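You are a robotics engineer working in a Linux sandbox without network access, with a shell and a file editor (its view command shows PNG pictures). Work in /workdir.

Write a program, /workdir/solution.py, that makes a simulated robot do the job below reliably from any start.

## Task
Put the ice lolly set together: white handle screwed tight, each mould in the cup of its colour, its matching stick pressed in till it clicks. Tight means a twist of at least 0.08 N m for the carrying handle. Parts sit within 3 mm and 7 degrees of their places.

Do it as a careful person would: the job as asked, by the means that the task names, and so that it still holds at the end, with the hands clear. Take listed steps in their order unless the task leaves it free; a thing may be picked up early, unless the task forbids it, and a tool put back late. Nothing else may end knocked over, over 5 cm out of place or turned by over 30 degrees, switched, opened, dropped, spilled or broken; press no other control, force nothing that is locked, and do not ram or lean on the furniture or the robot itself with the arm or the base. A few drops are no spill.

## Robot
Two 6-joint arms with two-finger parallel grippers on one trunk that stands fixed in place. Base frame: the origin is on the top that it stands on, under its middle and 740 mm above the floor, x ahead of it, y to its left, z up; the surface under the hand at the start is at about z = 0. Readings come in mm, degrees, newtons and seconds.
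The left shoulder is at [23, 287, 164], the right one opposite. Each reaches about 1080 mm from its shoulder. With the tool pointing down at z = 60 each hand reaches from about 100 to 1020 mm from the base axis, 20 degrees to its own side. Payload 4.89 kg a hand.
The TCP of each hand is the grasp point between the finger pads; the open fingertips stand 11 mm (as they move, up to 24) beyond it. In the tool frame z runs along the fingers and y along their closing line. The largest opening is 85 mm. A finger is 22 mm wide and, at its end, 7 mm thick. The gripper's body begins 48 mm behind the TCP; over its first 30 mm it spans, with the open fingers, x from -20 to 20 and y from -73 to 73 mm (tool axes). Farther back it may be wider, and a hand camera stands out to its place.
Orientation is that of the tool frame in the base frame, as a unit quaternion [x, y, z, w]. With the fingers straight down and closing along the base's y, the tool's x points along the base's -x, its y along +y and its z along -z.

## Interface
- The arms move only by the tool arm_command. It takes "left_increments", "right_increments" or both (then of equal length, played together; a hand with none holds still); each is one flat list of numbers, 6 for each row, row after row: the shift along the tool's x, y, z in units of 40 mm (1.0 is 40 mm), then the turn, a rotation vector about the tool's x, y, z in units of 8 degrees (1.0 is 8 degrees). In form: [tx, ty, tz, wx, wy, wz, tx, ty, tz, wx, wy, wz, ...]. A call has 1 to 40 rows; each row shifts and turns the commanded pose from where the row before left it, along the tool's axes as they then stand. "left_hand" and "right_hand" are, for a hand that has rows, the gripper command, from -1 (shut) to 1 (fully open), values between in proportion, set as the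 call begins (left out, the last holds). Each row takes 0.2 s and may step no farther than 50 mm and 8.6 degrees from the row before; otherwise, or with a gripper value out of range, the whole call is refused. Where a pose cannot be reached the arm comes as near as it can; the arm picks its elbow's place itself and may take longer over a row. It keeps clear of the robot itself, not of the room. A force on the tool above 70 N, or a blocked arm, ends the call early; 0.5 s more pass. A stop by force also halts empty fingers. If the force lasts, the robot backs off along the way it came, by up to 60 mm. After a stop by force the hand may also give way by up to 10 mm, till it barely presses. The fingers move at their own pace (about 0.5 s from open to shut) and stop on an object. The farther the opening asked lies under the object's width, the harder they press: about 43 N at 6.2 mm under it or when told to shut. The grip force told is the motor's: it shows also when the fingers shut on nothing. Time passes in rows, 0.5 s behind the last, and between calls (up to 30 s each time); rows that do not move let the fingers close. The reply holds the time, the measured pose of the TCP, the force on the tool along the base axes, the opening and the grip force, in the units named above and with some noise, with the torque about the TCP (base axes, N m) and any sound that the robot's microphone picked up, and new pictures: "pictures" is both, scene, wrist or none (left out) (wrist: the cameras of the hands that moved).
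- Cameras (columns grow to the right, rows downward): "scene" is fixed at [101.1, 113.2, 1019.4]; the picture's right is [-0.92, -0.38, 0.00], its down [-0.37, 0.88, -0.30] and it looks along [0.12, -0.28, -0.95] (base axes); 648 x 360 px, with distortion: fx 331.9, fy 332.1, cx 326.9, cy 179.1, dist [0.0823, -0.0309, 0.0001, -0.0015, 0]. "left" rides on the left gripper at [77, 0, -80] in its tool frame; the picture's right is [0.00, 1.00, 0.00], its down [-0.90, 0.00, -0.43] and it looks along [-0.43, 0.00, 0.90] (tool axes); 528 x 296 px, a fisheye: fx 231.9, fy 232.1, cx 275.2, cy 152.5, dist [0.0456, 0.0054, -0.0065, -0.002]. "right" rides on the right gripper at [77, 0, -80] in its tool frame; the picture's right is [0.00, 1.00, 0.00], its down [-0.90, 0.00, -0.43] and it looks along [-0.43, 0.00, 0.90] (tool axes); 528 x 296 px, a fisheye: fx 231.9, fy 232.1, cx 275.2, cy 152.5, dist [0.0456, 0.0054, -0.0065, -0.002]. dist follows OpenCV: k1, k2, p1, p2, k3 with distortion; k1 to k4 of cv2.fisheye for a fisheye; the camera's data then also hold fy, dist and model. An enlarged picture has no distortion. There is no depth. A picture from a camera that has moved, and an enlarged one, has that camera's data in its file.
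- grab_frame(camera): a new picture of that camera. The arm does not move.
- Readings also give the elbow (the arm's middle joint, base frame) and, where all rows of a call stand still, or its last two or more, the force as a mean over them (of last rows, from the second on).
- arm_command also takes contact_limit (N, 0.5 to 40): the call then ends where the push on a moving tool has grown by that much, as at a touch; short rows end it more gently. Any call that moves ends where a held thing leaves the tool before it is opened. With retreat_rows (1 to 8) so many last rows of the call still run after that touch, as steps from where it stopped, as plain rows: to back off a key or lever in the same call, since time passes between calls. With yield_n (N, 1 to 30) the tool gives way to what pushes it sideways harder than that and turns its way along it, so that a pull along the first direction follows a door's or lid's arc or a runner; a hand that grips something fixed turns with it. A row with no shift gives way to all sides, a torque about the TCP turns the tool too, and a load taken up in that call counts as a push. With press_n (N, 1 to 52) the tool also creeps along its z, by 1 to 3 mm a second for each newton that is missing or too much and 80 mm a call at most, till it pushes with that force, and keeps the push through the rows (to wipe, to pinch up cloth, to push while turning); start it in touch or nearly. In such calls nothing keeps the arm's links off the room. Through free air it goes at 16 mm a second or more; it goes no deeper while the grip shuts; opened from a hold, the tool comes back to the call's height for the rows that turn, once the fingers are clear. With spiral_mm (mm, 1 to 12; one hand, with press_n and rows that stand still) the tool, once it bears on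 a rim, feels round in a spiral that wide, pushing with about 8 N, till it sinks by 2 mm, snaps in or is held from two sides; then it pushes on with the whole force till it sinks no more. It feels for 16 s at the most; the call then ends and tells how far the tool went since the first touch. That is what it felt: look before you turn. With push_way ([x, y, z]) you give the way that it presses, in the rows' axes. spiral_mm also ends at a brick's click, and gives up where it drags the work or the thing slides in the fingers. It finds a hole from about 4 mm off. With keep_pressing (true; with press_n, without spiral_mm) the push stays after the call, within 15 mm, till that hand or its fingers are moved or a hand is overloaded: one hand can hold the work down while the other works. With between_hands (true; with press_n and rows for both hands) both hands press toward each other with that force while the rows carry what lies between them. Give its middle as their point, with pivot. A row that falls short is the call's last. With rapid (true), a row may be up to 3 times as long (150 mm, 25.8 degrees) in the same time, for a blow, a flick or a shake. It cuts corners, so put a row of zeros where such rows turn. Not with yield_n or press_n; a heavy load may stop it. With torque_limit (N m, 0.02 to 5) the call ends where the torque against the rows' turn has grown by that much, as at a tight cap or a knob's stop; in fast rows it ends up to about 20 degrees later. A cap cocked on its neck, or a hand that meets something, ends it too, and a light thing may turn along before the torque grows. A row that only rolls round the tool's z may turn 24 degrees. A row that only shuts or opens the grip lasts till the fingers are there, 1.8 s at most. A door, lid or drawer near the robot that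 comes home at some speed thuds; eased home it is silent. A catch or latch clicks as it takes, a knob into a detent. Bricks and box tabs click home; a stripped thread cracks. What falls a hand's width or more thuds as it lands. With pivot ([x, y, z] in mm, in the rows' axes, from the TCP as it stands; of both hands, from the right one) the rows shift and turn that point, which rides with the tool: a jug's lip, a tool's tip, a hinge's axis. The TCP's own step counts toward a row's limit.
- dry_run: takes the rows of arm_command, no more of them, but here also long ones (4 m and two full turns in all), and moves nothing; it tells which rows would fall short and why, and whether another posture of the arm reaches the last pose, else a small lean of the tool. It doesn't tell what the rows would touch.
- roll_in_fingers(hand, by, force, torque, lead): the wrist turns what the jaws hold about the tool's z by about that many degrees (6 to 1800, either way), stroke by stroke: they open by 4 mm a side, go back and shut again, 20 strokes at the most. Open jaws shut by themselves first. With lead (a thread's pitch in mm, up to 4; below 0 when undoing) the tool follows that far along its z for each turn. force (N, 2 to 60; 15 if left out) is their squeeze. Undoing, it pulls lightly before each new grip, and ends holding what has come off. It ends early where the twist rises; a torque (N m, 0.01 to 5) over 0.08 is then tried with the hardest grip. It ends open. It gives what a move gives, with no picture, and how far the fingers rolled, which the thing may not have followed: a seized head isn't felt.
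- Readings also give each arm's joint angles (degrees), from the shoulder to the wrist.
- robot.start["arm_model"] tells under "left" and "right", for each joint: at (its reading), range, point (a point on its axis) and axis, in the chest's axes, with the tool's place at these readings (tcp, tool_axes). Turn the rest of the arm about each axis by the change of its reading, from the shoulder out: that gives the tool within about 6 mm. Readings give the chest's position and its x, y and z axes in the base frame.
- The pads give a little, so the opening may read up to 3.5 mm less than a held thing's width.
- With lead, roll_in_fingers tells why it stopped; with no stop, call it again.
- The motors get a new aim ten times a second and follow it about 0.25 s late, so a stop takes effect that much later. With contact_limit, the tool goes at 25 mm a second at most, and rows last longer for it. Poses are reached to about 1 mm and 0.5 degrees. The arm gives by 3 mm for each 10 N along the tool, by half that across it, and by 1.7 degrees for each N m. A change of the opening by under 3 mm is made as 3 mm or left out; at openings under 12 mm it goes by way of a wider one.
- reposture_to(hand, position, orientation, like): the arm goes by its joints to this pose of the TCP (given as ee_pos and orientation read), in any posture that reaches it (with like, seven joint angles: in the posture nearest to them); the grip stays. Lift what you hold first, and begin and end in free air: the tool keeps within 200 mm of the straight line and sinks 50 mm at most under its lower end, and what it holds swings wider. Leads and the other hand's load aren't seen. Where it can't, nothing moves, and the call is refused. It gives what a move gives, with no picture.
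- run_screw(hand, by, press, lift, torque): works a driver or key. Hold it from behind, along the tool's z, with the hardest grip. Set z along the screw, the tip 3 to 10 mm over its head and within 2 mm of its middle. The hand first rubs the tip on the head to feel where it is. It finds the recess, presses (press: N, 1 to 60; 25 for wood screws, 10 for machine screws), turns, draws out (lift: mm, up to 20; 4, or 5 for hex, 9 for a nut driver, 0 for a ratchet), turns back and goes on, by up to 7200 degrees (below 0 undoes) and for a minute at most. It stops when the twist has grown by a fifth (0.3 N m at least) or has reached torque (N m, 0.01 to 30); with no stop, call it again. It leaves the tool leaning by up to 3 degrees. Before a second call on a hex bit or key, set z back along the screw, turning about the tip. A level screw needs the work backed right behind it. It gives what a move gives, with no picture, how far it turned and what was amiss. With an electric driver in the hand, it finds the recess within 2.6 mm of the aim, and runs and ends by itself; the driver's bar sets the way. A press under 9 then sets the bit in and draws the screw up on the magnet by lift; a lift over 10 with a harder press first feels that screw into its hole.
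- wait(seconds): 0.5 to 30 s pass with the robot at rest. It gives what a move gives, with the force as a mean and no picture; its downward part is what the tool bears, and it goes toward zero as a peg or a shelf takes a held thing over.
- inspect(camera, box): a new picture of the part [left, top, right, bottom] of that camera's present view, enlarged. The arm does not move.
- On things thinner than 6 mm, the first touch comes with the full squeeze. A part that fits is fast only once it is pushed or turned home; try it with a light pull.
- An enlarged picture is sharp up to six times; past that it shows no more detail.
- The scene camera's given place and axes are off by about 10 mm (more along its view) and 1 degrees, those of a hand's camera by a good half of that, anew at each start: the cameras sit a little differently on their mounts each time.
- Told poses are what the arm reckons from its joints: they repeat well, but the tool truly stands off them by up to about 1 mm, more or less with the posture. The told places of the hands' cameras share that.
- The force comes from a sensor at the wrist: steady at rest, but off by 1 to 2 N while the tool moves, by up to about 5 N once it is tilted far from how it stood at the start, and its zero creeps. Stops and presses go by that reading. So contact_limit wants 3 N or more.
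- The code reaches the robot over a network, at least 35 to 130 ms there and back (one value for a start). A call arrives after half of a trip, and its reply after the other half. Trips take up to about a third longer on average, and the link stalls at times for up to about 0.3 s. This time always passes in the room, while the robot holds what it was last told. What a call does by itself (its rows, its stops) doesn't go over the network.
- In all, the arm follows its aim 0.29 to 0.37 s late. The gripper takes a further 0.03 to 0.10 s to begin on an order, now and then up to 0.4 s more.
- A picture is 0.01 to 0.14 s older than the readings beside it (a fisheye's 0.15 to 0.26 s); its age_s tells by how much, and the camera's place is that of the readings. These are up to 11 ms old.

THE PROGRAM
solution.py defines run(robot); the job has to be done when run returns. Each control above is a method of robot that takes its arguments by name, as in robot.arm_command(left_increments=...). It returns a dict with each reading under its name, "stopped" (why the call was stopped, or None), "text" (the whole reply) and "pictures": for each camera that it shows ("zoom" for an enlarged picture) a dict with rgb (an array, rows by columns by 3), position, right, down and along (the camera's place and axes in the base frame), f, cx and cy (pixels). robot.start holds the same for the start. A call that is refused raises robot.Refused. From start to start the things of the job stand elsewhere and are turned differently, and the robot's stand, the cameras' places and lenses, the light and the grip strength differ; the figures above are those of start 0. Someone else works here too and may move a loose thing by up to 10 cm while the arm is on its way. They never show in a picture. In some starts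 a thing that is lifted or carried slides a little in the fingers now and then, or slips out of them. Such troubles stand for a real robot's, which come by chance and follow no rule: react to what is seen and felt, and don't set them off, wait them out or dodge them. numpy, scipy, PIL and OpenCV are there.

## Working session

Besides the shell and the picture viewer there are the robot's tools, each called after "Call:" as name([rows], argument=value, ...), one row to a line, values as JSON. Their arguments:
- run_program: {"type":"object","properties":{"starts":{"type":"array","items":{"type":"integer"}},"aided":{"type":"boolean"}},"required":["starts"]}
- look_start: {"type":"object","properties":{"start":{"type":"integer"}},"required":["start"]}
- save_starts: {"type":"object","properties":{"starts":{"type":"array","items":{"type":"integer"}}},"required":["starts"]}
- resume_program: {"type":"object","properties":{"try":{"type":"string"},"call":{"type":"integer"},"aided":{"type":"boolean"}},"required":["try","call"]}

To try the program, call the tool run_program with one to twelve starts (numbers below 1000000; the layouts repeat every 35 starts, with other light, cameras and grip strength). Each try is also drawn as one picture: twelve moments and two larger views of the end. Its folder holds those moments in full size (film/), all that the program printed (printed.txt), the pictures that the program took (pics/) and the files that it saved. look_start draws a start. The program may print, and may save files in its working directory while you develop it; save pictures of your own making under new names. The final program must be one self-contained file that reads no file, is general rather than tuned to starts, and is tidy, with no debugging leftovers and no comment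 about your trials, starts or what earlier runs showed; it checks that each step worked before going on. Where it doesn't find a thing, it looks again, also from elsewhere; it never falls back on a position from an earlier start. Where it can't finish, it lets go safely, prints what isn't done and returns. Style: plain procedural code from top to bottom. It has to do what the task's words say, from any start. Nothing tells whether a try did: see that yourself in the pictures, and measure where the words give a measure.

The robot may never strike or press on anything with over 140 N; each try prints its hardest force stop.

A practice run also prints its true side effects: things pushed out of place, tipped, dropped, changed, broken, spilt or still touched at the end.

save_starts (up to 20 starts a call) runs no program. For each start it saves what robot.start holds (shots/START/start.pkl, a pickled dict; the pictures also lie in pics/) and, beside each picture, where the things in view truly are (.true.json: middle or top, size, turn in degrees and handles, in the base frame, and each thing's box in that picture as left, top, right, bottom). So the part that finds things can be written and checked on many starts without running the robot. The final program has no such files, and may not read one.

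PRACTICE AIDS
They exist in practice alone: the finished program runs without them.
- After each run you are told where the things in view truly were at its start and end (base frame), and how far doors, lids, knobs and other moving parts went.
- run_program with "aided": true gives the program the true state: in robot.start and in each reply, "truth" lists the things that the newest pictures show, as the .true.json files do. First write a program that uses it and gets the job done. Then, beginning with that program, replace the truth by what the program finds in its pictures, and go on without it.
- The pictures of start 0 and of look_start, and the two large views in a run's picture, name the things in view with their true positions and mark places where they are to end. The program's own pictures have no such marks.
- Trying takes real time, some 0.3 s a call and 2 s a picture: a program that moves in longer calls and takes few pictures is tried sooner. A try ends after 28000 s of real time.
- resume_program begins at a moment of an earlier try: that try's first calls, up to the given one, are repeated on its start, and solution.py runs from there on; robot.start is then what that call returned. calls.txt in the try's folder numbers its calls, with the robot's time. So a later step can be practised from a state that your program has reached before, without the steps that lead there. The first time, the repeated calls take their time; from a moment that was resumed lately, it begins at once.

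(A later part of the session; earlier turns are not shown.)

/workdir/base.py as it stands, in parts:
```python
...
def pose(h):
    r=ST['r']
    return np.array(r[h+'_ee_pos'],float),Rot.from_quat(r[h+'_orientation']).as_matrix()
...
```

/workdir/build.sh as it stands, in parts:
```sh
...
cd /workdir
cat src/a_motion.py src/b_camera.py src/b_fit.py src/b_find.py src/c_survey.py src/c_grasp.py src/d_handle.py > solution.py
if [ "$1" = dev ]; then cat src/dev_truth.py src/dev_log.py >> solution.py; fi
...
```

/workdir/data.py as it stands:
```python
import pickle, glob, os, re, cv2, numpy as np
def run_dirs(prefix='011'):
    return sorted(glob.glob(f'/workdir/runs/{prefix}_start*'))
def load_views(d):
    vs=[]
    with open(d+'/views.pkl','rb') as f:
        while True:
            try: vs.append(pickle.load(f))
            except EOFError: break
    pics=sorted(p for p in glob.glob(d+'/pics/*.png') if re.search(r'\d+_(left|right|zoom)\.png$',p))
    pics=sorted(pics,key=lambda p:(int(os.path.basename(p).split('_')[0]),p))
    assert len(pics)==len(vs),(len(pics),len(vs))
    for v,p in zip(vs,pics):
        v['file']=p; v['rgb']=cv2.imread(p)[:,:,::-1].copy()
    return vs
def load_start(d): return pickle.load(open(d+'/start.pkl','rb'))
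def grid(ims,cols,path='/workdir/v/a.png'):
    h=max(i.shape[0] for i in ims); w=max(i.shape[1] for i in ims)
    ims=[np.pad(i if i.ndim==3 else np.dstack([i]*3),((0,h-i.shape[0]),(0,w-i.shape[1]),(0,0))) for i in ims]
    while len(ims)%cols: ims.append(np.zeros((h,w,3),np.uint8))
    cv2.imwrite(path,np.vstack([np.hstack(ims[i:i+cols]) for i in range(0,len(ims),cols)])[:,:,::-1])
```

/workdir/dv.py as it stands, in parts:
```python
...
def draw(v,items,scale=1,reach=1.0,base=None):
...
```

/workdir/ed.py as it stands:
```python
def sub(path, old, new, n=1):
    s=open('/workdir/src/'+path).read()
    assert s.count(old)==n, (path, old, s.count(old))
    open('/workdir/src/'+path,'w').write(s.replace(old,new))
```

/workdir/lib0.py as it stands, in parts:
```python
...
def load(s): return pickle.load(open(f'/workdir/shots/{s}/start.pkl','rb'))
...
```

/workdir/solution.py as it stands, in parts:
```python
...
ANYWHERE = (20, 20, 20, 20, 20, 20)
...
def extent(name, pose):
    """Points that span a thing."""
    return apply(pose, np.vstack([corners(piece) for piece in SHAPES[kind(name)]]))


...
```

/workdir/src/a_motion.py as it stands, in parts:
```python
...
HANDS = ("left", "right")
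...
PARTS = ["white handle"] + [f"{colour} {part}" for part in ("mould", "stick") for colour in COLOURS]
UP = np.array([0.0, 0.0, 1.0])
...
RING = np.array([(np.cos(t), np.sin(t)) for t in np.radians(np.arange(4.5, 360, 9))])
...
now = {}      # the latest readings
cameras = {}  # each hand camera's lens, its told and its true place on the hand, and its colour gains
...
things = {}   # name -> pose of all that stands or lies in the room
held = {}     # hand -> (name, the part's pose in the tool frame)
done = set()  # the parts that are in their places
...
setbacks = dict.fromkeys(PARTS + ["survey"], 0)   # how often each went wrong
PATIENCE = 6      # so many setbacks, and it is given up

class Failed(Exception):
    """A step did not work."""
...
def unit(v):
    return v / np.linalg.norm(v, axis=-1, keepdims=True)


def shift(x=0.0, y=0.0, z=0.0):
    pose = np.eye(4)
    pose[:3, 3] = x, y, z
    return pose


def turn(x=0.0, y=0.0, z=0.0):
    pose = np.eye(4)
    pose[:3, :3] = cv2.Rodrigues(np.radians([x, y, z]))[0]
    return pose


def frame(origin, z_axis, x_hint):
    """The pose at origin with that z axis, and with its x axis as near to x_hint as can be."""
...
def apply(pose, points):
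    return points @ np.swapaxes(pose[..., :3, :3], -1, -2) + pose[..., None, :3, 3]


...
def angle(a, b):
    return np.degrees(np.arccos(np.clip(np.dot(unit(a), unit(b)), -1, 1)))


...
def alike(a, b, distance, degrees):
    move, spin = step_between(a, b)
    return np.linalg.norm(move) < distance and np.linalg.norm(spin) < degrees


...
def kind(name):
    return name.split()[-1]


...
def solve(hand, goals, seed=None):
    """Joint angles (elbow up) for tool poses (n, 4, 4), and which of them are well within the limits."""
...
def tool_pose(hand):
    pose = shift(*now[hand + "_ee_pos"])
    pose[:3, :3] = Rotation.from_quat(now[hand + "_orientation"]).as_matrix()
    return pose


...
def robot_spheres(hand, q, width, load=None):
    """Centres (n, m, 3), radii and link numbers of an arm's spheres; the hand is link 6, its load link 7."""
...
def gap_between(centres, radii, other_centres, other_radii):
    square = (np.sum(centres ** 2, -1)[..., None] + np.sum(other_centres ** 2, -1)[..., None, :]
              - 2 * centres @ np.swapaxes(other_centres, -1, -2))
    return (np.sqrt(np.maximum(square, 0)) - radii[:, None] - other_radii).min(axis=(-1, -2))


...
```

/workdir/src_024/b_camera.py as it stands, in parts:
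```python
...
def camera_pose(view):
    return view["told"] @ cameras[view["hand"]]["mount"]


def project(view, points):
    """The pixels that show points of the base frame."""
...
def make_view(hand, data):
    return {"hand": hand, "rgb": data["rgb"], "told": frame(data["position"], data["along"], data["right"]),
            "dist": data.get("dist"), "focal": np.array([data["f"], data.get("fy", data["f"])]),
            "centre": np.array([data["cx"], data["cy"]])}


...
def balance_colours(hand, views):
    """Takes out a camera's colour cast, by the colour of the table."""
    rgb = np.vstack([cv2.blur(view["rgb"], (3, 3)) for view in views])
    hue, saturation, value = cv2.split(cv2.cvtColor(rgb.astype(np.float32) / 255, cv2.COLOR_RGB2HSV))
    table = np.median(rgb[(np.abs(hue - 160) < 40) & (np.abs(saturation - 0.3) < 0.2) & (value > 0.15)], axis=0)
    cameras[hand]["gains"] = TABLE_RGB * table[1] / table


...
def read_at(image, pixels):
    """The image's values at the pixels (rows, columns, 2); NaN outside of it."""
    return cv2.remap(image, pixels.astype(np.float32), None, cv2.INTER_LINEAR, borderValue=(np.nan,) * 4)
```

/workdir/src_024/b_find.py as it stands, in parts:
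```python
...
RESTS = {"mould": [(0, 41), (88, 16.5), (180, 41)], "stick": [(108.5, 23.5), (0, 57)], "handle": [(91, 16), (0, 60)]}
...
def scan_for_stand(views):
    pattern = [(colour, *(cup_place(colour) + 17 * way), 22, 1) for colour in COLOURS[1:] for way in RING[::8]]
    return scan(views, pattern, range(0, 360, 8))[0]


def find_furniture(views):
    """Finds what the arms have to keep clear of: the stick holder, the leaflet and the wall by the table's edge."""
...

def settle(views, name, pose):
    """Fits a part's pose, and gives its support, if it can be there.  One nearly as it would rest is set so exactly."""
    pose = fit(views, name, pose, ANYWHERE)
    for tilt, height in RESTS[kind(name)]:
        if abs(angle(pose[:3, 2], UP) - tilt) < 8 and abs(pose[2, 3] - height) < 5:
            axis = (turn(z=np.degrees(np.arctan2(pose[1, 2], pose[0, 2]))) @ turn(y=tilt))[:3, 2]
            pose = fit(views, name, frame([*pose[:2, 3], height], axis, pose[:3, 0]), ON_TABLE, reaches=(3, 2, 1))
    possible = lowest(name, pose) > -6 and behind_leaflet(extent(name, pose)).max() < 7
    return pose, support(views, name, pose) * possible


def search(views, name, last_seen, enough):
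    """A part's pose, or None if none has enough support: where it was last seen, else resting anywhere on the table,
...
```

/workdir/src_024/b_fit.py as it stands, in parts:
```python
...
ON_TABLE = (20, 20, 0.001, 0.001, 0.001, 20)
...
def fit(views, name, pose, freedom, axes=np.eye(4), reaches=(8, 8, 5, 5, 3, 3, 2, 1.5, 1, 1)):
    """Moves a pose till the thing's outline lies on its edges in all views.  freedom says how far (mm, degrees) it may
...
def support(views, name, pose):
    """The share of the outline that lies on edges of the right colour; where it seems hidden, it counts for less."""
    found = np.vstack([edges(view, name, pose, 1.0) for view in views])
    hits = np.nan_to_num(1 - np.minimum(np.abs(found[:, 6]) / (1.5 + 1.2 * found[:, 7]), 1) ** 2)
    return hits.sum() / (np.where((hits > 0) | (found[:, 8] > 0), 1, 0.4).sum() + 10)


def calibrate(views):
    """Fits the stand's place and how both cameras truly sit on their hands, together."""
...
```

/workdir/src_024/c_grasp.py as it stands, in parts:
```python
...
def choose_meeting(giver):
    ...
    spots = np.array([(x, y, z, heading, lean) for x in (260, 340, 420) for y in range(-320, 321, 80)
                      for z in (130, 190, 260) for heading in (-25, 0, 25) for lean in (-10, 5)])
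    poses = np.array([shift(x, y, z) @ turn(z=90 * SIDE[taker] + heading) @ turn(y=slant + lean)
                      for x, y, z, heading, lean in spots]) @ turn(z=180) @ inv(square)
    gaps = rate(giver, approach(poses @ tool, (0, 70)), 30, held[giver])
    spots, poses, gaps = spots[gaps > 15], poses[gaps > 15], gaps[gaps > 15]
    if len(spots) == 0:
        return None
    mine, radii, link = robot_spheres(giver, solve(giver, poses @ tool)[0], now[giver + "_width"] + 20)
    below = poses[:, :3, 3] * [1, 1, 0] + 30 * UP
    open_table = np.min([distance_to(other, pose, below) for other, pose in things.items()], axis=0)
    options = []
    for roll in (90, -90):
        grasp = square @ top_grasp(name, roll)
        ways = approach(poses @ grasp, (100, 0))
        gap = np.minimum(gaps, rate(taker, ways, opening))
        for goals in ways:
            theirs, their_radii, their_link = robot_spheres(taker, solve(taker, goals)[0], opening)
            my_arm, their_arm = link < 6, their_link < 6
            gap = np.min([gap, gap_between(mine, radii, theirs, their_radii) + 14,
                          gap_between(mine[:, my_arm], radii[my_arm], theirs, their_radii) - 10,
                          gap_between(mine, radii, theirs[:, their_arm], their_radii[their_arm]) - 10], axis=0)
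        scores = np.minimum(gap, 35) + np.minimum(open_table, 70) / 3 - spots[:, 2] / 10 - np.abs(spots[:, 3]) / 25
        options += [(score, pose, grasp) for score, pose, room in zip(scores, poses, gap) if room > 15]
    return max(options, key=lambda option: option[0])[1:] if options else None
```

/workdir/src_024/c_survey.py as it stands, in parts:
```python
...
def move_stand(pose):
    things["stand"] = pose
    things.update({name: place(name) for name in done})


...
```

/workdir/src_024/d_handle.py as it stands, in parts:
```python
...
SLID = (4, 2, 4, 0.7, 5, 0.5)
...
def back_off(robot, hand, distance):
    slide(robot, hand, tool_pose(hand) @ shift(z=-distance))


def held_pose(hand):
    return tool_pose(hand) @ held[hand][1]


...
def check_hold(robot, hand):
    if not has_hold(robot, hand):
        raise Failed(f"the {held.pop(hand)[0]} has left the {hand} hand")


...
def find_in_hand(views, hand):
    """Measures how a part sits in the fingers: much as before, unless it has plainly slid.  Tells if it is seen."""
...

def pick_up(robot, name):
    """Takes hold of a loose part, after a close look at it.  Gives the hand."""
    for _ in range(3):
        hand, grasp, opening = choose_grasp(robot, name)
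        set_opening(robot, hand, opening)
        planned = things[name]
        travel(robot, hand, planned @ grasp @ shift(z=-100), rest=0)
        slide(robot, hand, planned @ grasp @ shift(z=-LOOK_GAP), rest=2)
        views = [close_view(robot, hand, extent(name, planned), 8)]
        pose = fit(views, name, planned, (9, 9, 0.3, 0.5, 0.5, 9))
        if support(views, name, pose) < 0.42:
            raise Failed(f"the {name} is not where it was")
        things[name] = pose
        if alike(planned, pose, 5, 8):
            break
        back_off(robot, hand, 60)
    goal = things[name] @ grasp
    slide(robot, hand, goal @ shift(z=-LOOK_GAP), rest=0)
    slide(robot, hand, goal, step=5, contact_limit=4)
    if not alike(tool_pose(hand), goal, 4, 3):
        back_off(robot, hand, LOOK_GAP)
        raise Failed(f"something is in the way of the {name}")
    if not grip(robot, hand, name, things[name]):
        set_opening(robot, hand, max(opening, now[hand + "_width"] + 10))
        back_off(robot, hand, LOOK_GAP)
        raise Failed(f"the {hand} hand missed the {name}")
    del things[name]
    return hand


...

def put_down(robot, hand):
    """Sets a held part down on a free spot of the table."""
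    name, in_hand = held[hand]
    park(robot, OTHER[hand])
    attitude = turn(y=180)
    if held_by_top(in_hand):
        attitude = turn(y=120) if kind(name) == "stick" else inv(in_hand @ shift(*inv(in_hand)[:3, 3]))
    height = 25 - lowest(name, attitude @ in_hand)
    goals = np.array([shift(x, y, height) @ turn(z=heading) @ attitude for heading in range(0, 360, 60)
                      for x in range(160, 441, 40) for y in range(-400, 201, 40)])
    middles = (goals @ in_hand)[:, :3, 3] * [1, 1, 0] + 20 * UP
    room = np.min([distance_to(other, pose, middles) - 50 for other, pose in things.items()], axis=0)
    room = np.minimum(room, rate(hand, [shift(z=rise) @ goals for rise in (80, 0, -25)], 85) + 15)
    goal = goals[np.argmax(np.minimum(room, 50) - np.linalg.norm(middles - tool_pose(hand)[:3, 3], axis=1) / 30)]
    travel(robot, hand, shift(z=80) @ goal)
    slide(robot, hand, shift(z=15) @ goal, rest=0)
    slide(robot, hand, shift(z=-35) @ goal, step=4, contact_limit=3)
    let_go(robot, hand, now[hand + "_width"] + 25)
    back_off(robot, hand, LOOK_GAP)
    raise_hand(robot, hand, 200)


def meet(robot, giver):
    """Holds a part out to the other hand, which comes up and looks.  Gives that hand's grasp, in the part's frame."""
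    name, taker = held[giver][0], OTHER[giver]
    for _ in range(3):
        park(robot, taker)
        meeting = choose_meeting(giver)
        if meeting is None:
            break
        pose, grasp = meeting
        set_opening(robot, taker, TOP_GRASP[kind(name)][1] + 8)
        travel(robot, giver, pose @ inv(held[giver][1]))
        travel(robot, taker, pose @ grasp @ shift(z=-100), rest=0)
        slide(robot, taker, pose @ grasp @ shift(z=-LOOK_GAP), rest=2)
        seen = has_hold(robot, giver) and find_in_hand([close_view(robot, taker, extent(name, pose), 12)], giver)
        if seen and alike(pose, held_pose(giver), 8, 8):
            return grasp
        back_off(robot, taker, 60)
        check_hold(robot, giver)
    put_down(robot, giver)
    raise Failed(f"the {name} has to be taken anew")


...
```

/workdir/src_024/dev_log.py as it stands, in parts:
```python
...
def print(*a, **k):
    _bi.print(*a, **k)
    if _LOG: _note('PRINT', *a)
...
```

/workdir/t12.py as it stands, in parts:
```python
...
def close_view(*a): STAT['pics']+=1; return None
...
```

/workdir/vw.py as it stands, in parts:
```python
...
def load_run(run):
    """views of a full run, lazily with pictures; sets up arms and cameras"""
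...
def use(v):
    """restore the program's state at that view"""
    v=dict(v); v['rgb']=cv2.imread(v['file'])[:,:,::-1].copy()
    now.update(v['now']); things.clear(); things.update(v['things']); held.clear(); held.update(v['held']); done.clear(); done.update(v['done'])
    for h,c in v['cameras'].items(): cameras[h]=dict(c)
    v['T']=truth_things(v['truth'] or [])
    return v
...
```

```bash
cd /workdir && cat dv.py | head -40; cat > t40.py <<'E'
exec(open('vw.py').read())
import json
def jview(run,n,hand=None):
    f=glob.glob(f'runs/{run}/pics/{n:03d}_*.json')[0]; d=json.load(open(f)); d['rgb']=cv2.imread(f[:-5]+'.png')[:,:,::-1].copy()
    h=f[:-5].split('_')[-1]; v=make_view(hand or h,d); v['n']=n; v['who']=[]; return v
def setup(run):
    ns=sorted(int(os.path.basename(f)[:-4].split('_')[0]) for f in glob.glob(f'runs/{run}/pics/*.png'))
    ns=[n for n in ns if n>0]
    for h in HANDS: cameras[h]={'mount':np.eye(4),'gains':np.ones(3)}
    things.clear(); things.update(room=np.eye(4), walls=shift(760, -535), leaflet=shift(455) @ turn(y=36))
    views=[jview(run,n) for n in ns[:8]]
    for h in HANDS: balance_colours(h,[v for v in views if v['hand']==h])
    things['stand']=scan_for_stand(views); calibrate(views); find_furniture(views)
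    close=[jview(run,n,views[-1]['hand'] if i<2 else views[0]['hand']) for i,n in enumerate(ns[8:12])]
    calibrate(views+close)
    return views
if __name__=='__main__':
    run='026_start236'; setup(run)
    done.update(['white handle','yellow mould','orange mould','pink mould','blue mould'])
    vs=[jview(run,n) for n in (270,272,274,277,280,282,284,286)]
    move_stand(fit(vs,'stand',things['stand'],ON_TABLE)); print(things['stand'][:3,3])
    n='purple mould'
    P=search(vs,n,shift(446,99,41),0.55); print(P.round(2),support(vs,n,P))
    Q,s=settle(vs,n,P@turn(x=180)); print(Q.round(2),s)
    for hand in HANDS:
      for k in (328,334):
        v=[jview(run,k,hand)]
        for A in (P,Q):
            B=fit(v,n,A,(9,9,.3,.5,.5,9)); print(hand,k,B[:3,3].round(1),B[:3,2].round(2),round(support(v,n,B),2))
    cv2.imwrite('tmp_a.png',np.vstack([np.hstack([cv2.resize(draw(v,[(n,Q)]),(640,360)) for v in vs[i:i+2]]) for i in range(0,8,2)])[:,:,::-1])
E
python t40.py
```

```text
from data import *
import time
for f in ('a_motion','b_camera','b_fit','b_find','c_survey','c_grasp','d_handle','dev_truth'):
    if os.path.exists(f'/workdir/src/{f}.py'): exec(compile(open(f'/workdir/src/{f}.py').read(),f,'exec'))
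def setup(d):
    st=load_start(d); now.clear(); now.update(st); load_arms(st); things.clear(); held.clear()
    vs=load_views(d)
    for v in vs:
        v.pop('robot',None)
    for v in vs[:2]:
        cameras[v['hand']]={'lens':v,'on tool':inv(tool_pose(v['hand']))@v['told'],'mount':np.eye(4),'gains':np.ones(3)}
    for h in HANDS: balance_colours(h,[v for v in vs[2:10] if v['hand']==h])
    T={}
    for v in vs[2:10]: T.update(truth_things(v['truth']))
    return vs,T
def draw(v,items,scale=1,reach=1.0,base=None):
    im=cv2.resize(v['rgb'] if base is None else base,None,fx=scale,fy=scale,interpolation=cv2.INTER_CUBIC).copy()
    for n,P in items:
        f=edges(v,n,P,reach); px=(project(v,f[:,:3])+0.5)*scale-0.5
        for p,r in zip(px,f):
            c=(255,255,255) if abs(r[6])<0.8+0.8*r[7] else (255,0,0) if r[8] else (0,255,255)
            if abs(r[6])<0.8+0.8*r[7] and n.startswith('white'): c=(0,0,255)
            cv2.circle(im,(int(round(p[0])),int(round(p[1]))),1 if v['dist'] is None else 0,c,-1)
    return im
def labels(v):
    pal={'table':(20,60,50),'wood':(160,120,80),'white':(255,255,255),'yellow':(255,255,0),'green':(0,255,0),'orange':(255,100,0),'pink':(255,100,180),'blue':(0,80,255),'purple':(150,0,255)}
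    im=np.zeros(v['rgb'].shape,np.uint8)
    for c,k in pal.items(): im[tint(v,c)>0]=k
    return im
[ 3.12317025e+02 -4.99280700e+01  4.07860241e-06]
[[ 9.000e-02 -7.900e-01 -6.100e-01  4.067e+02]
 [-9.000e-02 -6.100e-01  7.800e-01  1.416e+01]
 [-9.900e-01 -2.000e-02 -1.200e-01  1.827e+01]
 [ 0.000e+00  0.000e+00  0.000e+00  1.000e+00]] 0.7406542392293786
[[ 6.0000e-02  8.1000e-01  5.8000e-01  4.0632e+02]
 [ 0.0000e+00  5.8000e-01 -8.1000e-01  1.4870e+01]
 [-1.0000e+00  5.0000e-02  3.0000e-02  1.6500e+01]
 [ 0.0000e+00  0.0000e+00  0.0000e+00  1.0000e+00]] 0.733752462819132
left 328 [412.1   9.8  18.3] [-0.64  0.76 -0.12] 0.5
left 328 [407.3  16.2  16.5] [ 0.59 -0.81  0.03] 0.41
left 334 [413.3   8.7  18.3] [-0.64  0.76 -0.12] 0.51
left 334 [408.3  15.9  16.5] [ 0.6  -0.8   0.03] 0.39
right 328 [412.4   9.   18.3] [-0.6   0.79 -0.12] 0.53
right 328 [406.3  14.7  16.6] [ 0.58 -0.81  0.03] 0.84
right 334 [412.6   8.2  18.3] [-0.6   0.79 -0.12] 0.5
right 334 [406.4  14.7  16.6] [ 0.58 -0.81  0.03] 0.84
```

```bash
cd /workdir && cat > t41.py <<'E'
exec(open('vw.py').read())
cv2.setNumThreads(1)
def at_rest(name,pose):
    for tilt, height in RESTS[kind(name)]:
        if abs(angle(pose[:3, 2], UP) - tilt) < 8 and abs(pose[2, 3] - height) < 5:
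            axis = (turn(z=np.degrees(np.arctan2(pose[1, 2], pose[0, 2]))) @ turn(y=tilt))[:3, 2]
            return frame([*pose[:2, 3], height], axis, pose[:3, 0])
    return pose
def mouth(v,pose):
    """contrast between rim and inside at the top end; nan if it faces away"""
    eye=camera_pose(v)[:3,3]; out=[]
    for z,r in ((41,18.2),(-41,15)):
        c=apply(pose,np.array([[0,0,z]]))[0]; facing=np.sign(z)*pose[:3,2]@unit(eye-c)
        if facing<0.25: continue
        val=v['smooth'].max(axis=2)
        rings=np.array([apply(pose,np.column_stack([RING*q,np.full(40,z)])) for q in (r-1.5,r-5,r-9)])
        b=read_at(val,project(v,rings))
        return z,facing,np.nanmedian(b[1]/b[0]),np.nanmedian(np.abs(b[1]-b[0])/(b[0]+b[1]))
    return 0,0,np.nan,np.nan
def one(run):
    vs=load_run(run); out=[]
    for i,v in enumerate(vs[:-1]):
        who=v['who']; nxt=vs[i+1]
        if v['dist'] is not None: continue
        if 'pick_up' in who:
            u=use(v); eye=camera_pose(u)
            c=[n for n in things if n in PARTS and n not in done]
            if not c: continue
            tool=tool_pose(u['hand'])
            n=min(c,key=lambda n:np.linalg.norm(things[n][:3,3]-(tool@shift(z=60))[:3,3]))
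            if kind(n)!='mould': continue
            F=(9,9,.3,.5,.5,9)
            A=fit([u],n,things[n],F); B=fit([u],n,at_rest(n,A@turn(x=180)),F)
            out.append((run,v['n'],'pick',n,round(angle(A[:3,2],UP)),support([u],n,A),support([u],n,B),*mouth(u,A)))
        elif ('meet' in who or 'aim' in who) and 'look_at_stand' not in who:
            u=use(v); hs=[h for h in held if kind(held[h][0])=='mould']
            if not hs: continue
            h=hs[0]; n=held[h][0]; find_in_hand([u],h); A=held_pose(h)
            B=fit([u],n,A@turn(x=180),SLID,tool_pose(h))
            out.append((run,v['n'],'meet' if 'meet' in who else 'aim',n,0,support([u],n,A),support([u],n,B),*mouth(u,A)))
    return out
if __name__=='__main__':
    from multiprocessing import Pool
    runs=[os.path.basename(d) for p in sys.argv[1:] for d in sorted(glob.glob(f'runs/{p}*'))]
    with Pool(2) as p: R=[r for o in p.map(one,runs) for r in o]
    pickle.dump(R,open('t41.pkl','wb'))
    for k in ('pick','meet','aim'):
        S=[r for r in R if r[2]==k]; a=np.array([r[5:] for r in S])
        print(k,len(S),'right',np.percentile(a[:,0],[0,2,10,50]).round(2),'rev',np.percentile(a[:,1],[50,90,98,100]).round(2),'margin',np.percentile(a[:,0]-a[:,1],[0,2,10,50]).round(2))
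        for z in (41,-41):
            b=a[a[:,2]==z]
            if len(b): print('   end',z,len(b),'ratio',np.nanpercentile(b[:,4],[0,50,90,98,100]).round(2),'contrast',np.nanpercentile(b[:,5],[0,2,10,50,100]).round(2))
        for r in sorted(S,key=lambda r:r[5]-r[6])[:6]: print('     ',r[:5],np.round(r[5:],2))
E
time python t41.py 018 021 022 024
```

```text
pick 294 right [0.05 0.85 0.87 0.88] rev [0.68 0.7  0.71 0.72] margin [0.   0.16 0.18 0.2 ]
   end 41 289 ratio [0.22 0.42 0.53 0.61 1.01] contrast [0.04 0.24 0.3  0.41 0.64]
   end -41 2 ratio [0.98 0.99 1.   1.   1.  ] contrast [0.03 0.03 0.03 0.03 0.03]
      ('021_start183', 150, 'pick', 'orange mould', 0) [5.00e-02 5.00e-02 4.10e+01 5.50e-01 1.01e+00 4.00e-02]
      ('018_start152', 201, 'pick', 'purple mould', 0) [ 0.85  0.71 41.    0.81  0.28  0.57]
      ('022_start199', 175, 'pick', 'pink mould', 0) [ 0.88  0.72 41.    0.85  0.48  0.35]
      ('024_start217', 149, 'pick', 'orange mould', 0) [ 0.88  0.72 41.    0.85  0.51  0.33]
      ('018_start142', 137, 'pick', 'orange mould', 0) [ 0.85  0.69 41.    0.82  0.48  0.36]
      ('018_start140', 219, 'pick', 'purple mould', 0) [ 0.88  0.72 41.    0.84  0.23  0.63]
meet 4 right [0.77 0.77 0.77 0.78] rev [0.55 0.57 0.58 0.58] margin [0.19 0.19 0.2  0.23]
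   end 41 4 ratio [0.36 0.37 0.46 0.49 0.5 ] contrast [0.34 0.34 0.37 0.46 0.47]
      ('021_start179', 269, 'meet', 'blue mould', 0) [ 0.77  0.58 41.    0.82  0.37  0.46]
      ('021_start180', 260, 'meet', 'blue mould', 0) [ 0.79  0.56 41.    0.86  0.36  0.47]
      ('024_start214', 292, 'meet', 'blue mould', 0) [ 0.78  0.54 41.    0.84  0.36  0.47]
      ('018_start140', 249, 'meet', 'yellow mould', 0) [ 0.78  0.55 41.    0.83  0.5   0.34]
aim 293 right [0.66 0.77 0.8  0.84] rev [0.67 0.73 0.75 0.77] margin [0.03 0.07 0.1  0.17]
   end 41 293 ratio [0.24 0.56 0.83 0.89 0.93] contrast [0.05 0.07 0.1  0.28 0.61]
      ('021_start189', 158, 'aim', 'orange mould', 0) [ 0.79  0.76 41.    0.74  0.85  0.08]
      ('018_start146', 120, 'aim', 'green mould', 0) [ 0.78  0.75 41.    0.75  0.48  0.36]
      ('021_start184', 155, 'aim', 'orange mould', 0) [ 0.79  0.74 41.    0.74  0.85  0.17]
      ('024_start212', 251, 'aim', 'purple mould', 0) [ 0.79  0.73 41.    0.74  0.47  0.36]
      ('018_start147', 138, 'aim', 'yellow mould', 0) [ 0.83  0.76 41.    0.73  0.53  0.31]
      ('024_start210', 225, 'aim', 'purple mould', 0) [ 0.84  0.77 41.    0.74  0.5   0.34]
real	0m24.261s
user	0m41.605s
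sys	0m0.745s
```

```bash
cd /workdir && awk '$4=="inspect"||$4=="grab_frame"{n++} $4=="wait"{print "wait at",$1,$2,"after",n,"pictures"}' runs/026_start239/calls.txt; ls runs/026_start239/pics | grep png | sed 's/.png//' | awk 'NR>3{printf "%d:%s ", NR-3,$0}' | tr ' ' '\n' | sed -n 40,68p | tr '\n' ' '; grep -n "def alike" -A6 src/a_motion.py; grep -n "def robot_spheres" -A32 src/a_motion.py; grep -n "def in_hands" -A3 src/*.py
```

```text
wait at 245 455.7 after 49 pictures
wait at 422 787.7 after 82 pictures
40:233_zoom 41:235_zoom 42:237_zoom 43:245_zoom 44:250_zoom 45:256_zoom 46:258_zoom 47:261_zoom 48:268_zoom 49:275_zoom 50:283_right 51:285_right 52:288_right 53:290_right 54:293_left 55:295_left 56:297_left 57:299_left 58:306_zoom 59:312_zoom 60:314_zoom 61:322_zoom 62:327_zoom 63:338_zoom 64:345_zoom 65:347_zoom 66:354_zoom 67:361_zoom 68:371_zoom 107:def alike(a, b, distance, degrees):
108-    move, spin = step_between(a, b)
109-    return np.linalg.norm(move) < distance and np.linalg.norm(spin) < degrees
110-
111-
112-def line(a, b, step=30.0, turn_step=7.0):
113-    """Evenly spaced poses from a (left out) to b."""
272:def robot_spheres(hand, q, width, load=None):
273-    """Centres (n, m, 3), radii and link numbers of an arm's spheres; the hand is link 6, its load link 7."""
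274-    arm = arms[hand]
275-    links = link_poses(hand, q)
276-    tool = links[:, 6] @ arm["tool"]
277-    numbers = arm["spheres"][:, 0].astype(int)
278-    centres = apply(links[:, numbers], arm["spheres"][:, None, 1:4])[:, :, 0]
279-    groups = [(centres, arm["spheres"][:, 4], numbers)]
280-    gripper = np.array([hand_spheres(round(opening)) for opening in np.atleast_1d(width)])
281-    groups.append((apply(tool, gripper[..., :3]), gripper[0, :, 3], np.full(gripper.shape[1], 6)))
282-    if load:
283-        part = part_spheres(load[0])
284-        groups.append((apply(tool @ load[1], part[:, :3]), part[:, 3], np.full(len(part), 7)))
285-    return tuple(np.concatenate(column, axis=-2 if i == 0 else 0) for i, column in enumerate(zip(*groups)))
286-
287-
288-def gap_between(centres, radii, other_centres, other_radii):
289-    square = (np.sum(centres ** 2, -1)[..., None] + np.sum(other_centres ** 2, -1)[..., None, :]
290-              - 2 * centres @ np.swapaxes(other_centres, -1, -2))
291-    return (np.sqrt(np.maximum(square, 0)) - radii[:, None] - other_radii).min(axis=(-1, -2))
292-
293-
294-def gaps_to_all(hand, q, width, load=None, ignore=(), other_q=None):
295-    """The gaps, for each posture (n, 6), to the table (the first column is that of the fingers and the load), to each
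296-    thing and to the robot, with the other arm where it is or at other_q.  Gaps to the walls count threefold, and
297-    those to the robot are less the margin that it keeps to itself, or a wider one for the load."""
298-    centres, radii, link = robot_spheres(hand, q, width, load)
299-    points, sizes = centres[:, link >= 2], radii[link >= 2]
300-    heights, tips = centres[..., 2] - radii, (link == 7) | (radii < 7)
301-    gaps = [heights[:, tips].min(axis=1), heights[:, ~tips & (link >= 2)].min(axis=1)]
302-    gaps += [(distance_to(name, pose, points) - sizes).min(axis=1) * (3 if name == "walls" else 1)
303-             for name, pose in things.items() if name not in ignore]
304-    padded = radii + np.where(link == 7, 30, 14)
src/a_motion.py:123:def in_hands():
src/a_motion.py-124-    return [name for name, _ in held.values()]
src/a_motion.py-125-
src/a_motion.py-126-
```

```bash
cd /workdir && sed -n 228,246p runs/026_start239/calls.txt | tr '\n' ';'; echo; sed -n 402,423p runs/026_start239/calls.txt | tr '\n' ';'; ls runs/026_start239/pics | grep png | sed 's/.png//' | awk 'NR>3{printf "%d:%s ", NR-3,$0}' | tr ' ' '\n' | sed -n 79,99p | tr '\n' ' '; python - <<'E'
import cv2,numpy as np,glob
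P=sorted(glob.glob('/workdir/runs/026_start239/pics/*.png'),key=lambda f:int(f.split('/')[-1].split('_')[0]))[3:]
idx=[48,49,50,81,82,83,91,92]
ts=[]
for i in idx:
    f=P[i-1]; im=cv2.imread(f);h,w=im.shape[:2];s=min(320/w,310/h);im=cv2.resize(im,(int(w*s),int(h*s)),interpolation=cv2.INTER_AREA)
    t=np.zeros((310,320,3),np.uint8);t[:im.shape[0],:im.shape[1]]=im;cv2.putText(t,f.split('/')[-1][:-4],(4,18),0,0.6,(0,0,255),2);ts.append(t)
cv2.imwrite('/workdir/tmp_a.png',np.vstack([np.hstack(ts[:4]),np.hstack(ts[4:])]))
E
```

```text
228 426.4 s arm_command;229 427.4 s arm_command;230 430.4 s arm_command;231 431.8 s arm_command;232 433.1 s arm_command;233 434.4 s arm_command;234 434.5 s inspect;235 438.8 s arm_command;236 439.1 s dry_run;237 440.5 s arm_command;238 444.6 s arm_command;239 446.2 s arm_command;240 446.3 s inspect;241 447.2 s arm_command;242 449.9 s arm_command;243 451.3 s arm_command;244 454.1 s arm_command;245 455.7 s wait;246 457.1 s arm_command;
402 753.6 s inspect;403 757.8 s arm_command;404 757.9 s inspect;405 759.2 s arm_command;406 760.3 s arm_command;407 765.1 s arm_command;408 766.6 s arm_command;409 767.9 s arm_command;410 768.9 s arm_command;411 769.0 s inspect;412 773.0 s arm_command;413 773.3 s dry_run;414 774.5 s arm_command;415 778.5 s arm_command;416 780.1 s arm_command;417 780.2 s inspect;418 781.1 s arm_command;419 783.5 s arm_command;420 785.0 s arm_command;421 786.1 s arm_command;422 787.7 s wait;423 788.3 s arm_command;79:446_zoom 80:448_zoom 81:455_zoom 82:461_zoom 83:470_right 84:472_right 85:474_right 86:476_right 87:479_left 88:481_left 89:483_left 90:485_left 91:492_zoom 92:502_zoom 93:509_zoom 94:511_zoom 95:519_zoom 96:521_left 97:523_left 98:525_left 99:527_left 
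```

View /workdir/tmp_a.png

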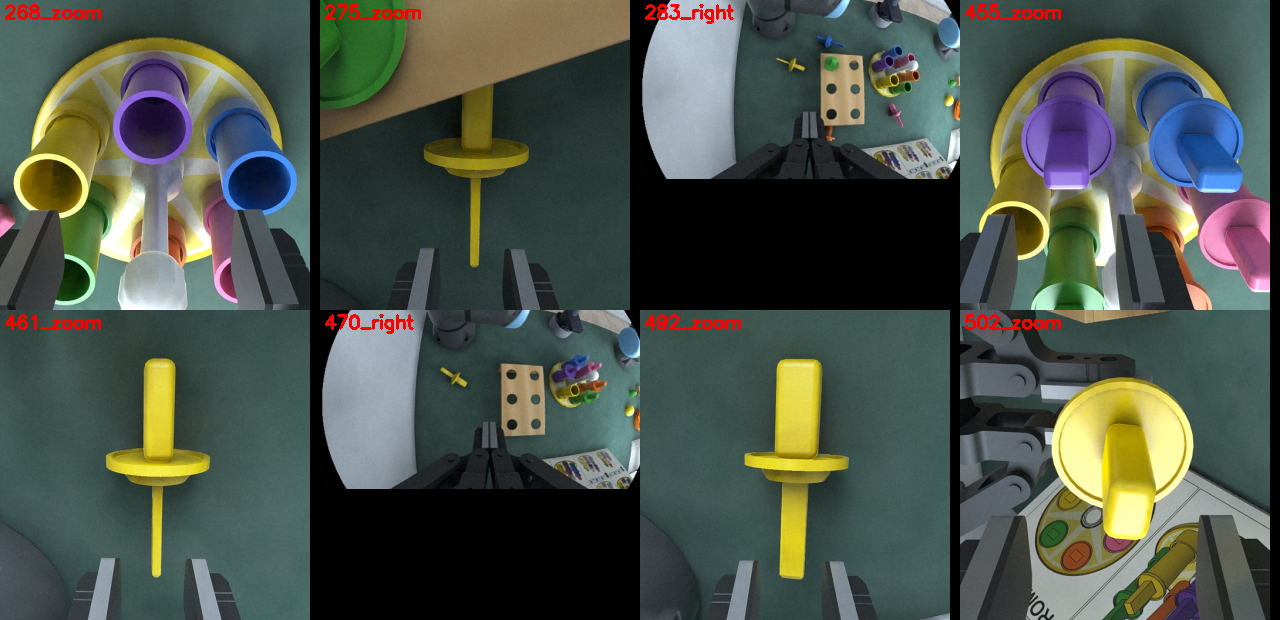

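```bash
cd /workdir && cp -r src src_026 && cat ed.py && python - <<'E'
from ed import sub
sub('src/b_find.py','''def settle(views, name, pose):
    """Fits a part's pose, and gives its support, if it can be there.  One nearly as it would rest is set so exactly."""
    pose = fit(views, name, pose, ANYWHERE)
    for tilt, height in RESTS[kind(name)]:
        if abs(angle(pose[:3, 2], UP) - tilt) < 8 and abs(pose[2, 3] - height) < 5:
            axis = (turn(z=np.degrees(np.arctan2(pose[1, 2], pose[0, 2]))) @ turn(y=tilt))[:3, 2]
            pose = fit(views, name, frame([*pose[:2, 3], height], axis, pose[:3, 0]), ON_TABLE, reaches=(3, 2, 1))
    possible''','''def at_rest(name, pose):
    """The pose in which a part rests on the table nearly as given, or None."""
    for tilt, height in RESTS[kind(name)]:
        if abs(angle(pose[:3, 2], UP) - tilt) < 8 and abs(pose[2, 3] - height) < 5:
            axis = (turn(z=np.degrees(np.arctan2(pose[1, 2], pose[0, 2]))) @ turn(y=tilt))[:3, 2]
            return frame([*pose[:2, 3], height], axis, pose[:3, 0])
    return None


def settle(views, name, pose):
    """Fits a part's pose, and gives its support, if it can be there.  One nearly as it would rest is set so exactly."""
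    pose = fit(views, name, pose, ANYWHERE)
    if (resting := at_rest(name, pose)) is not None:
        pose = fit(views, name, resting, ON_TABLE, reaches=(3, 2, 1))
    possible''')
sub('src/d_handle.py','''def pick_up(robot, name):
''','''def look_closely(robot, hand, name):
    """Fits a loose part's pose anew from close by.  From afar, its two ends may have been mistaken for each other."""
    views = [close_view(robot, hand, extent(name, things[name]), 8)]
    end_for_end = things[name] @ turn(x=180)
    resting = at_rest(name, end_for_end)
    poses = [fit(views, name, start, (9, 9, 0.3, 0.5, 0.5, 9))
             for start in (things[name], end_for_end if resting is None else resting)]
    shares = np.array([support(views, name, pose) for pose in poses]) - [0, 0.08]
    if shares.max() < 0.42:
        raise Failed(f"the {name} is not where it was")
    things[name] = poses[shares.argmax()]


def pick_up(robot, name):
''')
sub('src/d_handle.py','''        views = [close_view(robot, hand, extent(name, planned), 8)]
        pose = fit(views, name, planned, (9, 9, 0.3, 0.5, 0.5, 9))
        if support(views, name, pose) < 0.42:
            raise Failed(f"the {name} is not where it was")
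        things[name] = pose
        if alike(planned, pose, 5, 8):
            break
        back_off(robot, hand, 60)
''','''        look_closely(robot, hand, name)
        if alike(planned, things[name], 5, 8):
            break
        back_off(robot, hand, 60)
    else:
        raise Failed(f"it is not clear how the {name} lies")
''')
sub('src/d_handle.py','''def meet(robot, giver):
''','''def give_up_grip(robot, hand):
    """Sets down a part that is held to no avail, so that it is looked for and picked up again."""
    name = held[hand][0]
    put_down(robot, hand)
    raise Failed(f"the {name} has to be taken anew")


def meet(robot, giver):
''')
sub('src/d_handle.py','''        check_hold(robot, giver)
    put_down(robot, giver)
    raise Failed(f"the {name} has to be taken anew")
''','''        check_hold(robot, giver)
    give_up_grip(robot, giver)
''')
sub('src/d_handle.py','''        put_down(robot, hand)
        raise Failed(f"the {name} has to be taken anew")
    seat,''','''        give_up_grip(robot, hand)
    seat,''')
sub('src/d_handle.py','''            put_down(robot, hand)
    if not held and''','''            put_down(robot, hand)
        elif setbacks[name] > 1:
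            give_up_grip(robot, hand)
    if not held and''')
sub('src/a_motion.py','PATIENCE = 6      #','PATIENCE = 8      #')
sub('src/c_grasp.py','''    mine, radii, link = robot_spheres(giver, solve(giver, poses @ tool)[0], now[giver + "_width"] + 20)
''','''    postures, width = solve(giver, poses @ tool)[0], now[giver + "_width"]
    mine, radii, link = robot_spheres(giver, postures, width + 20)
    gripping = robot_spheres(giver, postures, width)[0][:, link == 6]
''')
sub('src/c_grasp.py','''            gap = np.min([gap, gap_between(mine, radii, theirs, their_radii) + 14,
''','''            gap = np.min([gap, gap_between(mine, radii, theirs, their_radii) + 14,
                          gap_between(gripping, radii[link == 6], theirs, their_radii) + 14,
''')
E
./build.sh; awk 'length>120' solution.py; cat t12.py; grep -n "def hand_spheres" -B2 -A22 src/a_motion.py
```

```text
def sub(path, old, new, n=1):
    s=open('/workdir/src/'+path).read()
    assert s.count(old)==n, (path, old, s.count(old))
    open('/workdir/src/'+path,'w').write(s.replace(old,new))
1513 solution.py
# offline planning test: stub robot, true poses
exec(open('dv.py').read())
import json, lib0, sys, traceback
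cv2.setNumThreads(1)
class Stub:
    class Refused(Exception): pass
def setq(hand,q):
    P=tool_at(hand,q); now[hand+'_ee_pos']=P[:3,3].tolist(); now[hand+'_orientation']=Rotation.from_matrix(P[:3,:3]).as_quat().tolist()
    now[hand+'_joint angles']=np.insert(q,2,0).tolist()
STAT={}
def follow(robot,hand,poses,rest=1,**o):
    now['stopped']=None; now['text']=''
    STAT['rows']+=len(poses)+rest+3
    for P in poses:
        q,g=solve(hand,[P],joints(hand))
        if not g[0]: STAT['notes'].append(f'unreach {hand} {np.round(P[:3,3])} {np.round(q[0])} {[f.name for f in traceback.extract_stack()[-4:-1]]}')
        setq(hand,q[0])
        if 'contact_limit' in o and hand in held and height_over_seat(hand)<(6 if kind(held[hand][0])=='handle' else 0) and held_by_top(held[hand][1]): now['stopped']='touch'; clicked.add(held[hand][0]); break
    if hand+'_hand' in o: now[hand+'_width']=(o[hand+'_hand']+1)*42.5
    return now['stopped']
_grip=grip
def set_opening(robot,hand,w):
    STAT['rows']+=6
    now[hand+'_width']=w if w else STAT['w']; now[hand+'_grip_force']=0 if w else 40
    return now[hand+'_width']
def grip(robot,hand,name,pose):
    ih=inv(tool_pose(hand))@pose; spot=np.dot([0,0,10]-ih[:3,3],ih[:3,2])
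    STAT['w']={'mould':35,'stick':18 if spot>0 else 4,'handle':29 if spot>25 else 14}[kind(name)]
    return _grip(robot,hand,name,pose)
def close_view(*a): STAT['pics']+=1; return None
def wide_view(*a): STAT['pics']+=1; return None
def fit(views,name,pose,*a,**k): return pose
def support(*a): return 1
def screw_tight(*a): return True
def why(hand,q,width,load):
    c,r,link=robot_spheres(hand,q[None],width,load); c=c[0]; f=link>=2; o={}
    g=(c[:,2]-r)*np.where((link==7)|(r<7),6,1); g[~f]=999; o['table']=(g.min(),link[g.argmin()])
    for n,p in things.items():
        g=distance_to(n,p,c)-r; g[~f]=999; o[n]=(g.min(),link[g.argmin()])
    o['self']=(gap_between(c[link>=5],r[link>=5],c[link<=2],r[link<=2]),0); o['self3']=(gap_between(c[link>=6],r[link>=6],c[link==3],r[link==3]),0)
    t,tr,_=robot_spheres(OTHER[hand],joints(OTHER[hand])[None],now[OTHER[hand]+'_width'],held.get(OTHER[hand])); o['other']=(gap_between(c[f],r[f],t[0],tr),0)
    return [(k,round(float(v[0]),1),int(v[1])) for k,v in sorted(o.items(),key=lambda kv:kv[1][0])[:2]]
_plan=plan_route
def plan_route(hand,goal):
    t=time.time(); r=_plan(hand,goal); STAT['tr']=STAT.get('tr',0)+time.time()-t
    if len(r):
        q=np.vstack([between(hand,a,b,15.) for a,b in zip(r,r[1:])]); w,l=now[hand+'_width'],held.get(hand); c=gaps_to_all(hand,q,w,l).min(axis=1)
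        if l: P=(tool_at(hand,q)@l[1])[:,:3,3]; STAT['car'].append([*P.max(0),len(q)*15])
        if c.min()<min(5,c[0]-1,c[-1]-1): STAT['notes'].append(f'   narrow {hand} {c.min():.0f} ends {c[0]:.0f} {c[-1]:.0f} {why(hand,q[c.argmin()],w,l)} n {len(r)}')
    else:
        a=joints(hand); w,l=now[hand+'_width'],held.get(hand)
        STAT['notes'].append(f"  route {hand} {np.round(a)} {np.round(tool_at(hand,a)[:3,3])} {why(hand,a,w,l)} -> {np.round(goal)} {np.round(tool_at(hand,goal)[:3,3])} {why(hand,goal,w,l)}")
        q=between(hand,a,goal,15.); c=clearance(hand,q,w,l); STAT['notes'].append(f"     direct {np.round(c).astype(int).tolist()} {why(hand,q[c.argmin()],w,l)}")
    return r
_choose=choose_grasp
def in_reach(*a): return True
def choose_grasp(robot,name):
    try: r=_choose(robot,name)
    except Failed:
        pose=things[name]; axis=pose[:3,2]
        for hand in HANDS:
          for lean in (0,28):
           for heading in ((0,) if lean==0 else (0,90,180,270)):
            ap=(turn(z=heading+np.degrees(np.arctan2(axis[1],axis[0])))@turn(y=lean))[:3,:3]@-UP
            for flip in (0,180):
                spot,op=SIDE_GRASPS[kind(name)][0]
                G=frame(pose[:3,3]+spot*axis,ap,axis+1e-3*pose[:3,0])@shift(z=-15)@turn(z=flip)
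                q,g=solve(hand,[G])
                if np.abs(tool_at(hand,q[0])-G).max()<1: STAT['notes'].append(f"     {hand} lean {lean} {heading} flip {flip} {g[0]} {np.round(q[0])} {why(hand,q[0],op,None)}")
        raise
    G=things[name]@r[1]
    q=solve(r[0],[G])[0][0]; w=why(r[0],q,r[2],None); sg=gaps_to_all(r[0],q[None],r[2])[0,-3]+14
    if sg<24 or angle(G[:3,2],-UP)>35 or r[2] not in (24,30,32,44,48): STAT['notes'].append(f'   tight {name} {np.round(things[name][:3,3])} {r[0]} lean {angle(G[:3,2],-UP):.0f} spot {(r[1]@shift(z=15))[2,3]:.0f} open {r[2]} self {sg:.0f} {w}')
    if VERB: STAT['notes'].append(f"   {name} {np.round(things[name][:3,3])} {r[0]} lean {angle(G[:3,2],-UP):.0f} spot {(r[1]@shift(z=15))[2,3]:.0f} gap {rate(r[0],[[G]],r[2],ignore=[name])[0]:.0f}")
    return r
VERB=os.environ.get('VERB')
def one(s):
    st=lib0.load(s); now.clear(); now.update(st); load_arms(st); things.clear(); held.clear(); done.clear(); load_cameras(st)
    STAT.update(car=[],rows=0,pics=0,notes=[],tr=0)
    T=truth_things(lib0.truth(s)); t0=time.time()
    things.update(room=np.eye(4), walls=shift(760, -535), leaflet=shift(455) @ turn(y=36))
    R=Stub()
    for hand in HANDS: slide(R, hand, shift(z=max(0, 350 - tool_pose(hand)[2, 3])) @ tool_pose(hand), step=45)
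    n=[len(tour(R,h,SURVEY[h])) for h in HANDS]
    things.update(T); things['walls']=shift(760,min(-540,json.load(open('edges.json'))[str(s)])-7)
    miss=[p for p in PARTS+['stand','holder','leaflet'] if p not in T]
    for name in PARTS:
        if name not in T: done.add(name); things[name]=place(name); continue
        try: assemble(R,name)
        except Failed as e:
            STAT['notes'].append(f'FAIL {name} {np.round(T[name][:3,3])} {e} {[f.name for f in traceback.extract_tb(e.__traceback__)]}'); held.clear(); done.add(name); things[name]=place(name)
            for h in HANDS: setq(h,solve(h,[PARK[h]])[0][0])
    return f"{s} views {n} missing {miss} sim {STAT['rows']*0.2:.0f} pics {STAT['pics']} cpu {time.time()-t0:.0f} route {STAT['tr']:.0f} carry mean {np.round(np.mean(STAT['car'],0))} max {np.round(np.max(STAT['car'],0))}"+''.join('\n    '+x for x in STAT['notes'])
if __name__=='__main__':
    from multiprocessing import Pool
    with Pool(2) as p:
        for r in p.imap(one,[int(a) for a in sys.argv[1:]] or lib0.starts()): print(r,flush=True)
229-
230-@lru_cache(maxsize=None)
231:def hand_spheres(width):
232-    """Spheres (x, y, z, radius) in the tool frame that fill the gripper and its camera."""
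233-    tip, half = tip_depth(width), width / 2
234-    spheres = [(80, 0, -98, 23), (52, 0, -115, 12), (-43, 0, -103, 27), (0, 0, -125, 40), (0, 0, -160, 40)]
235-    for side in (1, -1):
236-        spheres += [(x, side * (half + 3.5), tip - 3.5, 3.7) for x in (-7.7, 0, 7.7)]
237-        spheres += [(0, side * 12, -68, 23), (0, side * 22, -90, 23)]
238-        knuckle, heel = np.array([half + 24, tip - 51]), np.array([58, -57 - 0.33 * width])
239-        for x in (-1, 1):
240-            spheres += [(5 * x, side * (half + 6.5), tip - back, 6.8) for back in (11, 21, 31)]
241-            spheres += [(7 * x, side * (half + 9), tip - 45, 10)]
242-            spheres += [(6 * x, side * y, z, 10.5) for y, z in np.linspace(knuckle, heel, 4)]
243-    return np.array(spheres, float)
244-
245-
246-def part_spheres(name):
247-    spheres = []
248-    for z0, z1, r0, r1, a, b, _, _ in SHAPES[kind(name)]:
249-        radius = max(r0, r1) + max(a, b)
250-        if z1 - z0 < radius:
251-            around = np.radians(np.arange(0, 360, 30))
252-            spheres += [((radius - 4) * np.cos(t), (radius - 4) * np.sin(t), (z0 + z1) / 2, 4.5) for t in around]
253-        else:Traceback (most recent call last):
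  File "<stdin>", line 2, in <module>
  File "/workdir/ed.py", line 2, in sub
    s=open('/workdir/src/'+path).read()
      ~~~~^^^^^^^^^^^^^^^^^^^^^^
FileNotFoundError: [Errno 2] No such file or directory: '/workdir/src/src/b_find.py'
```

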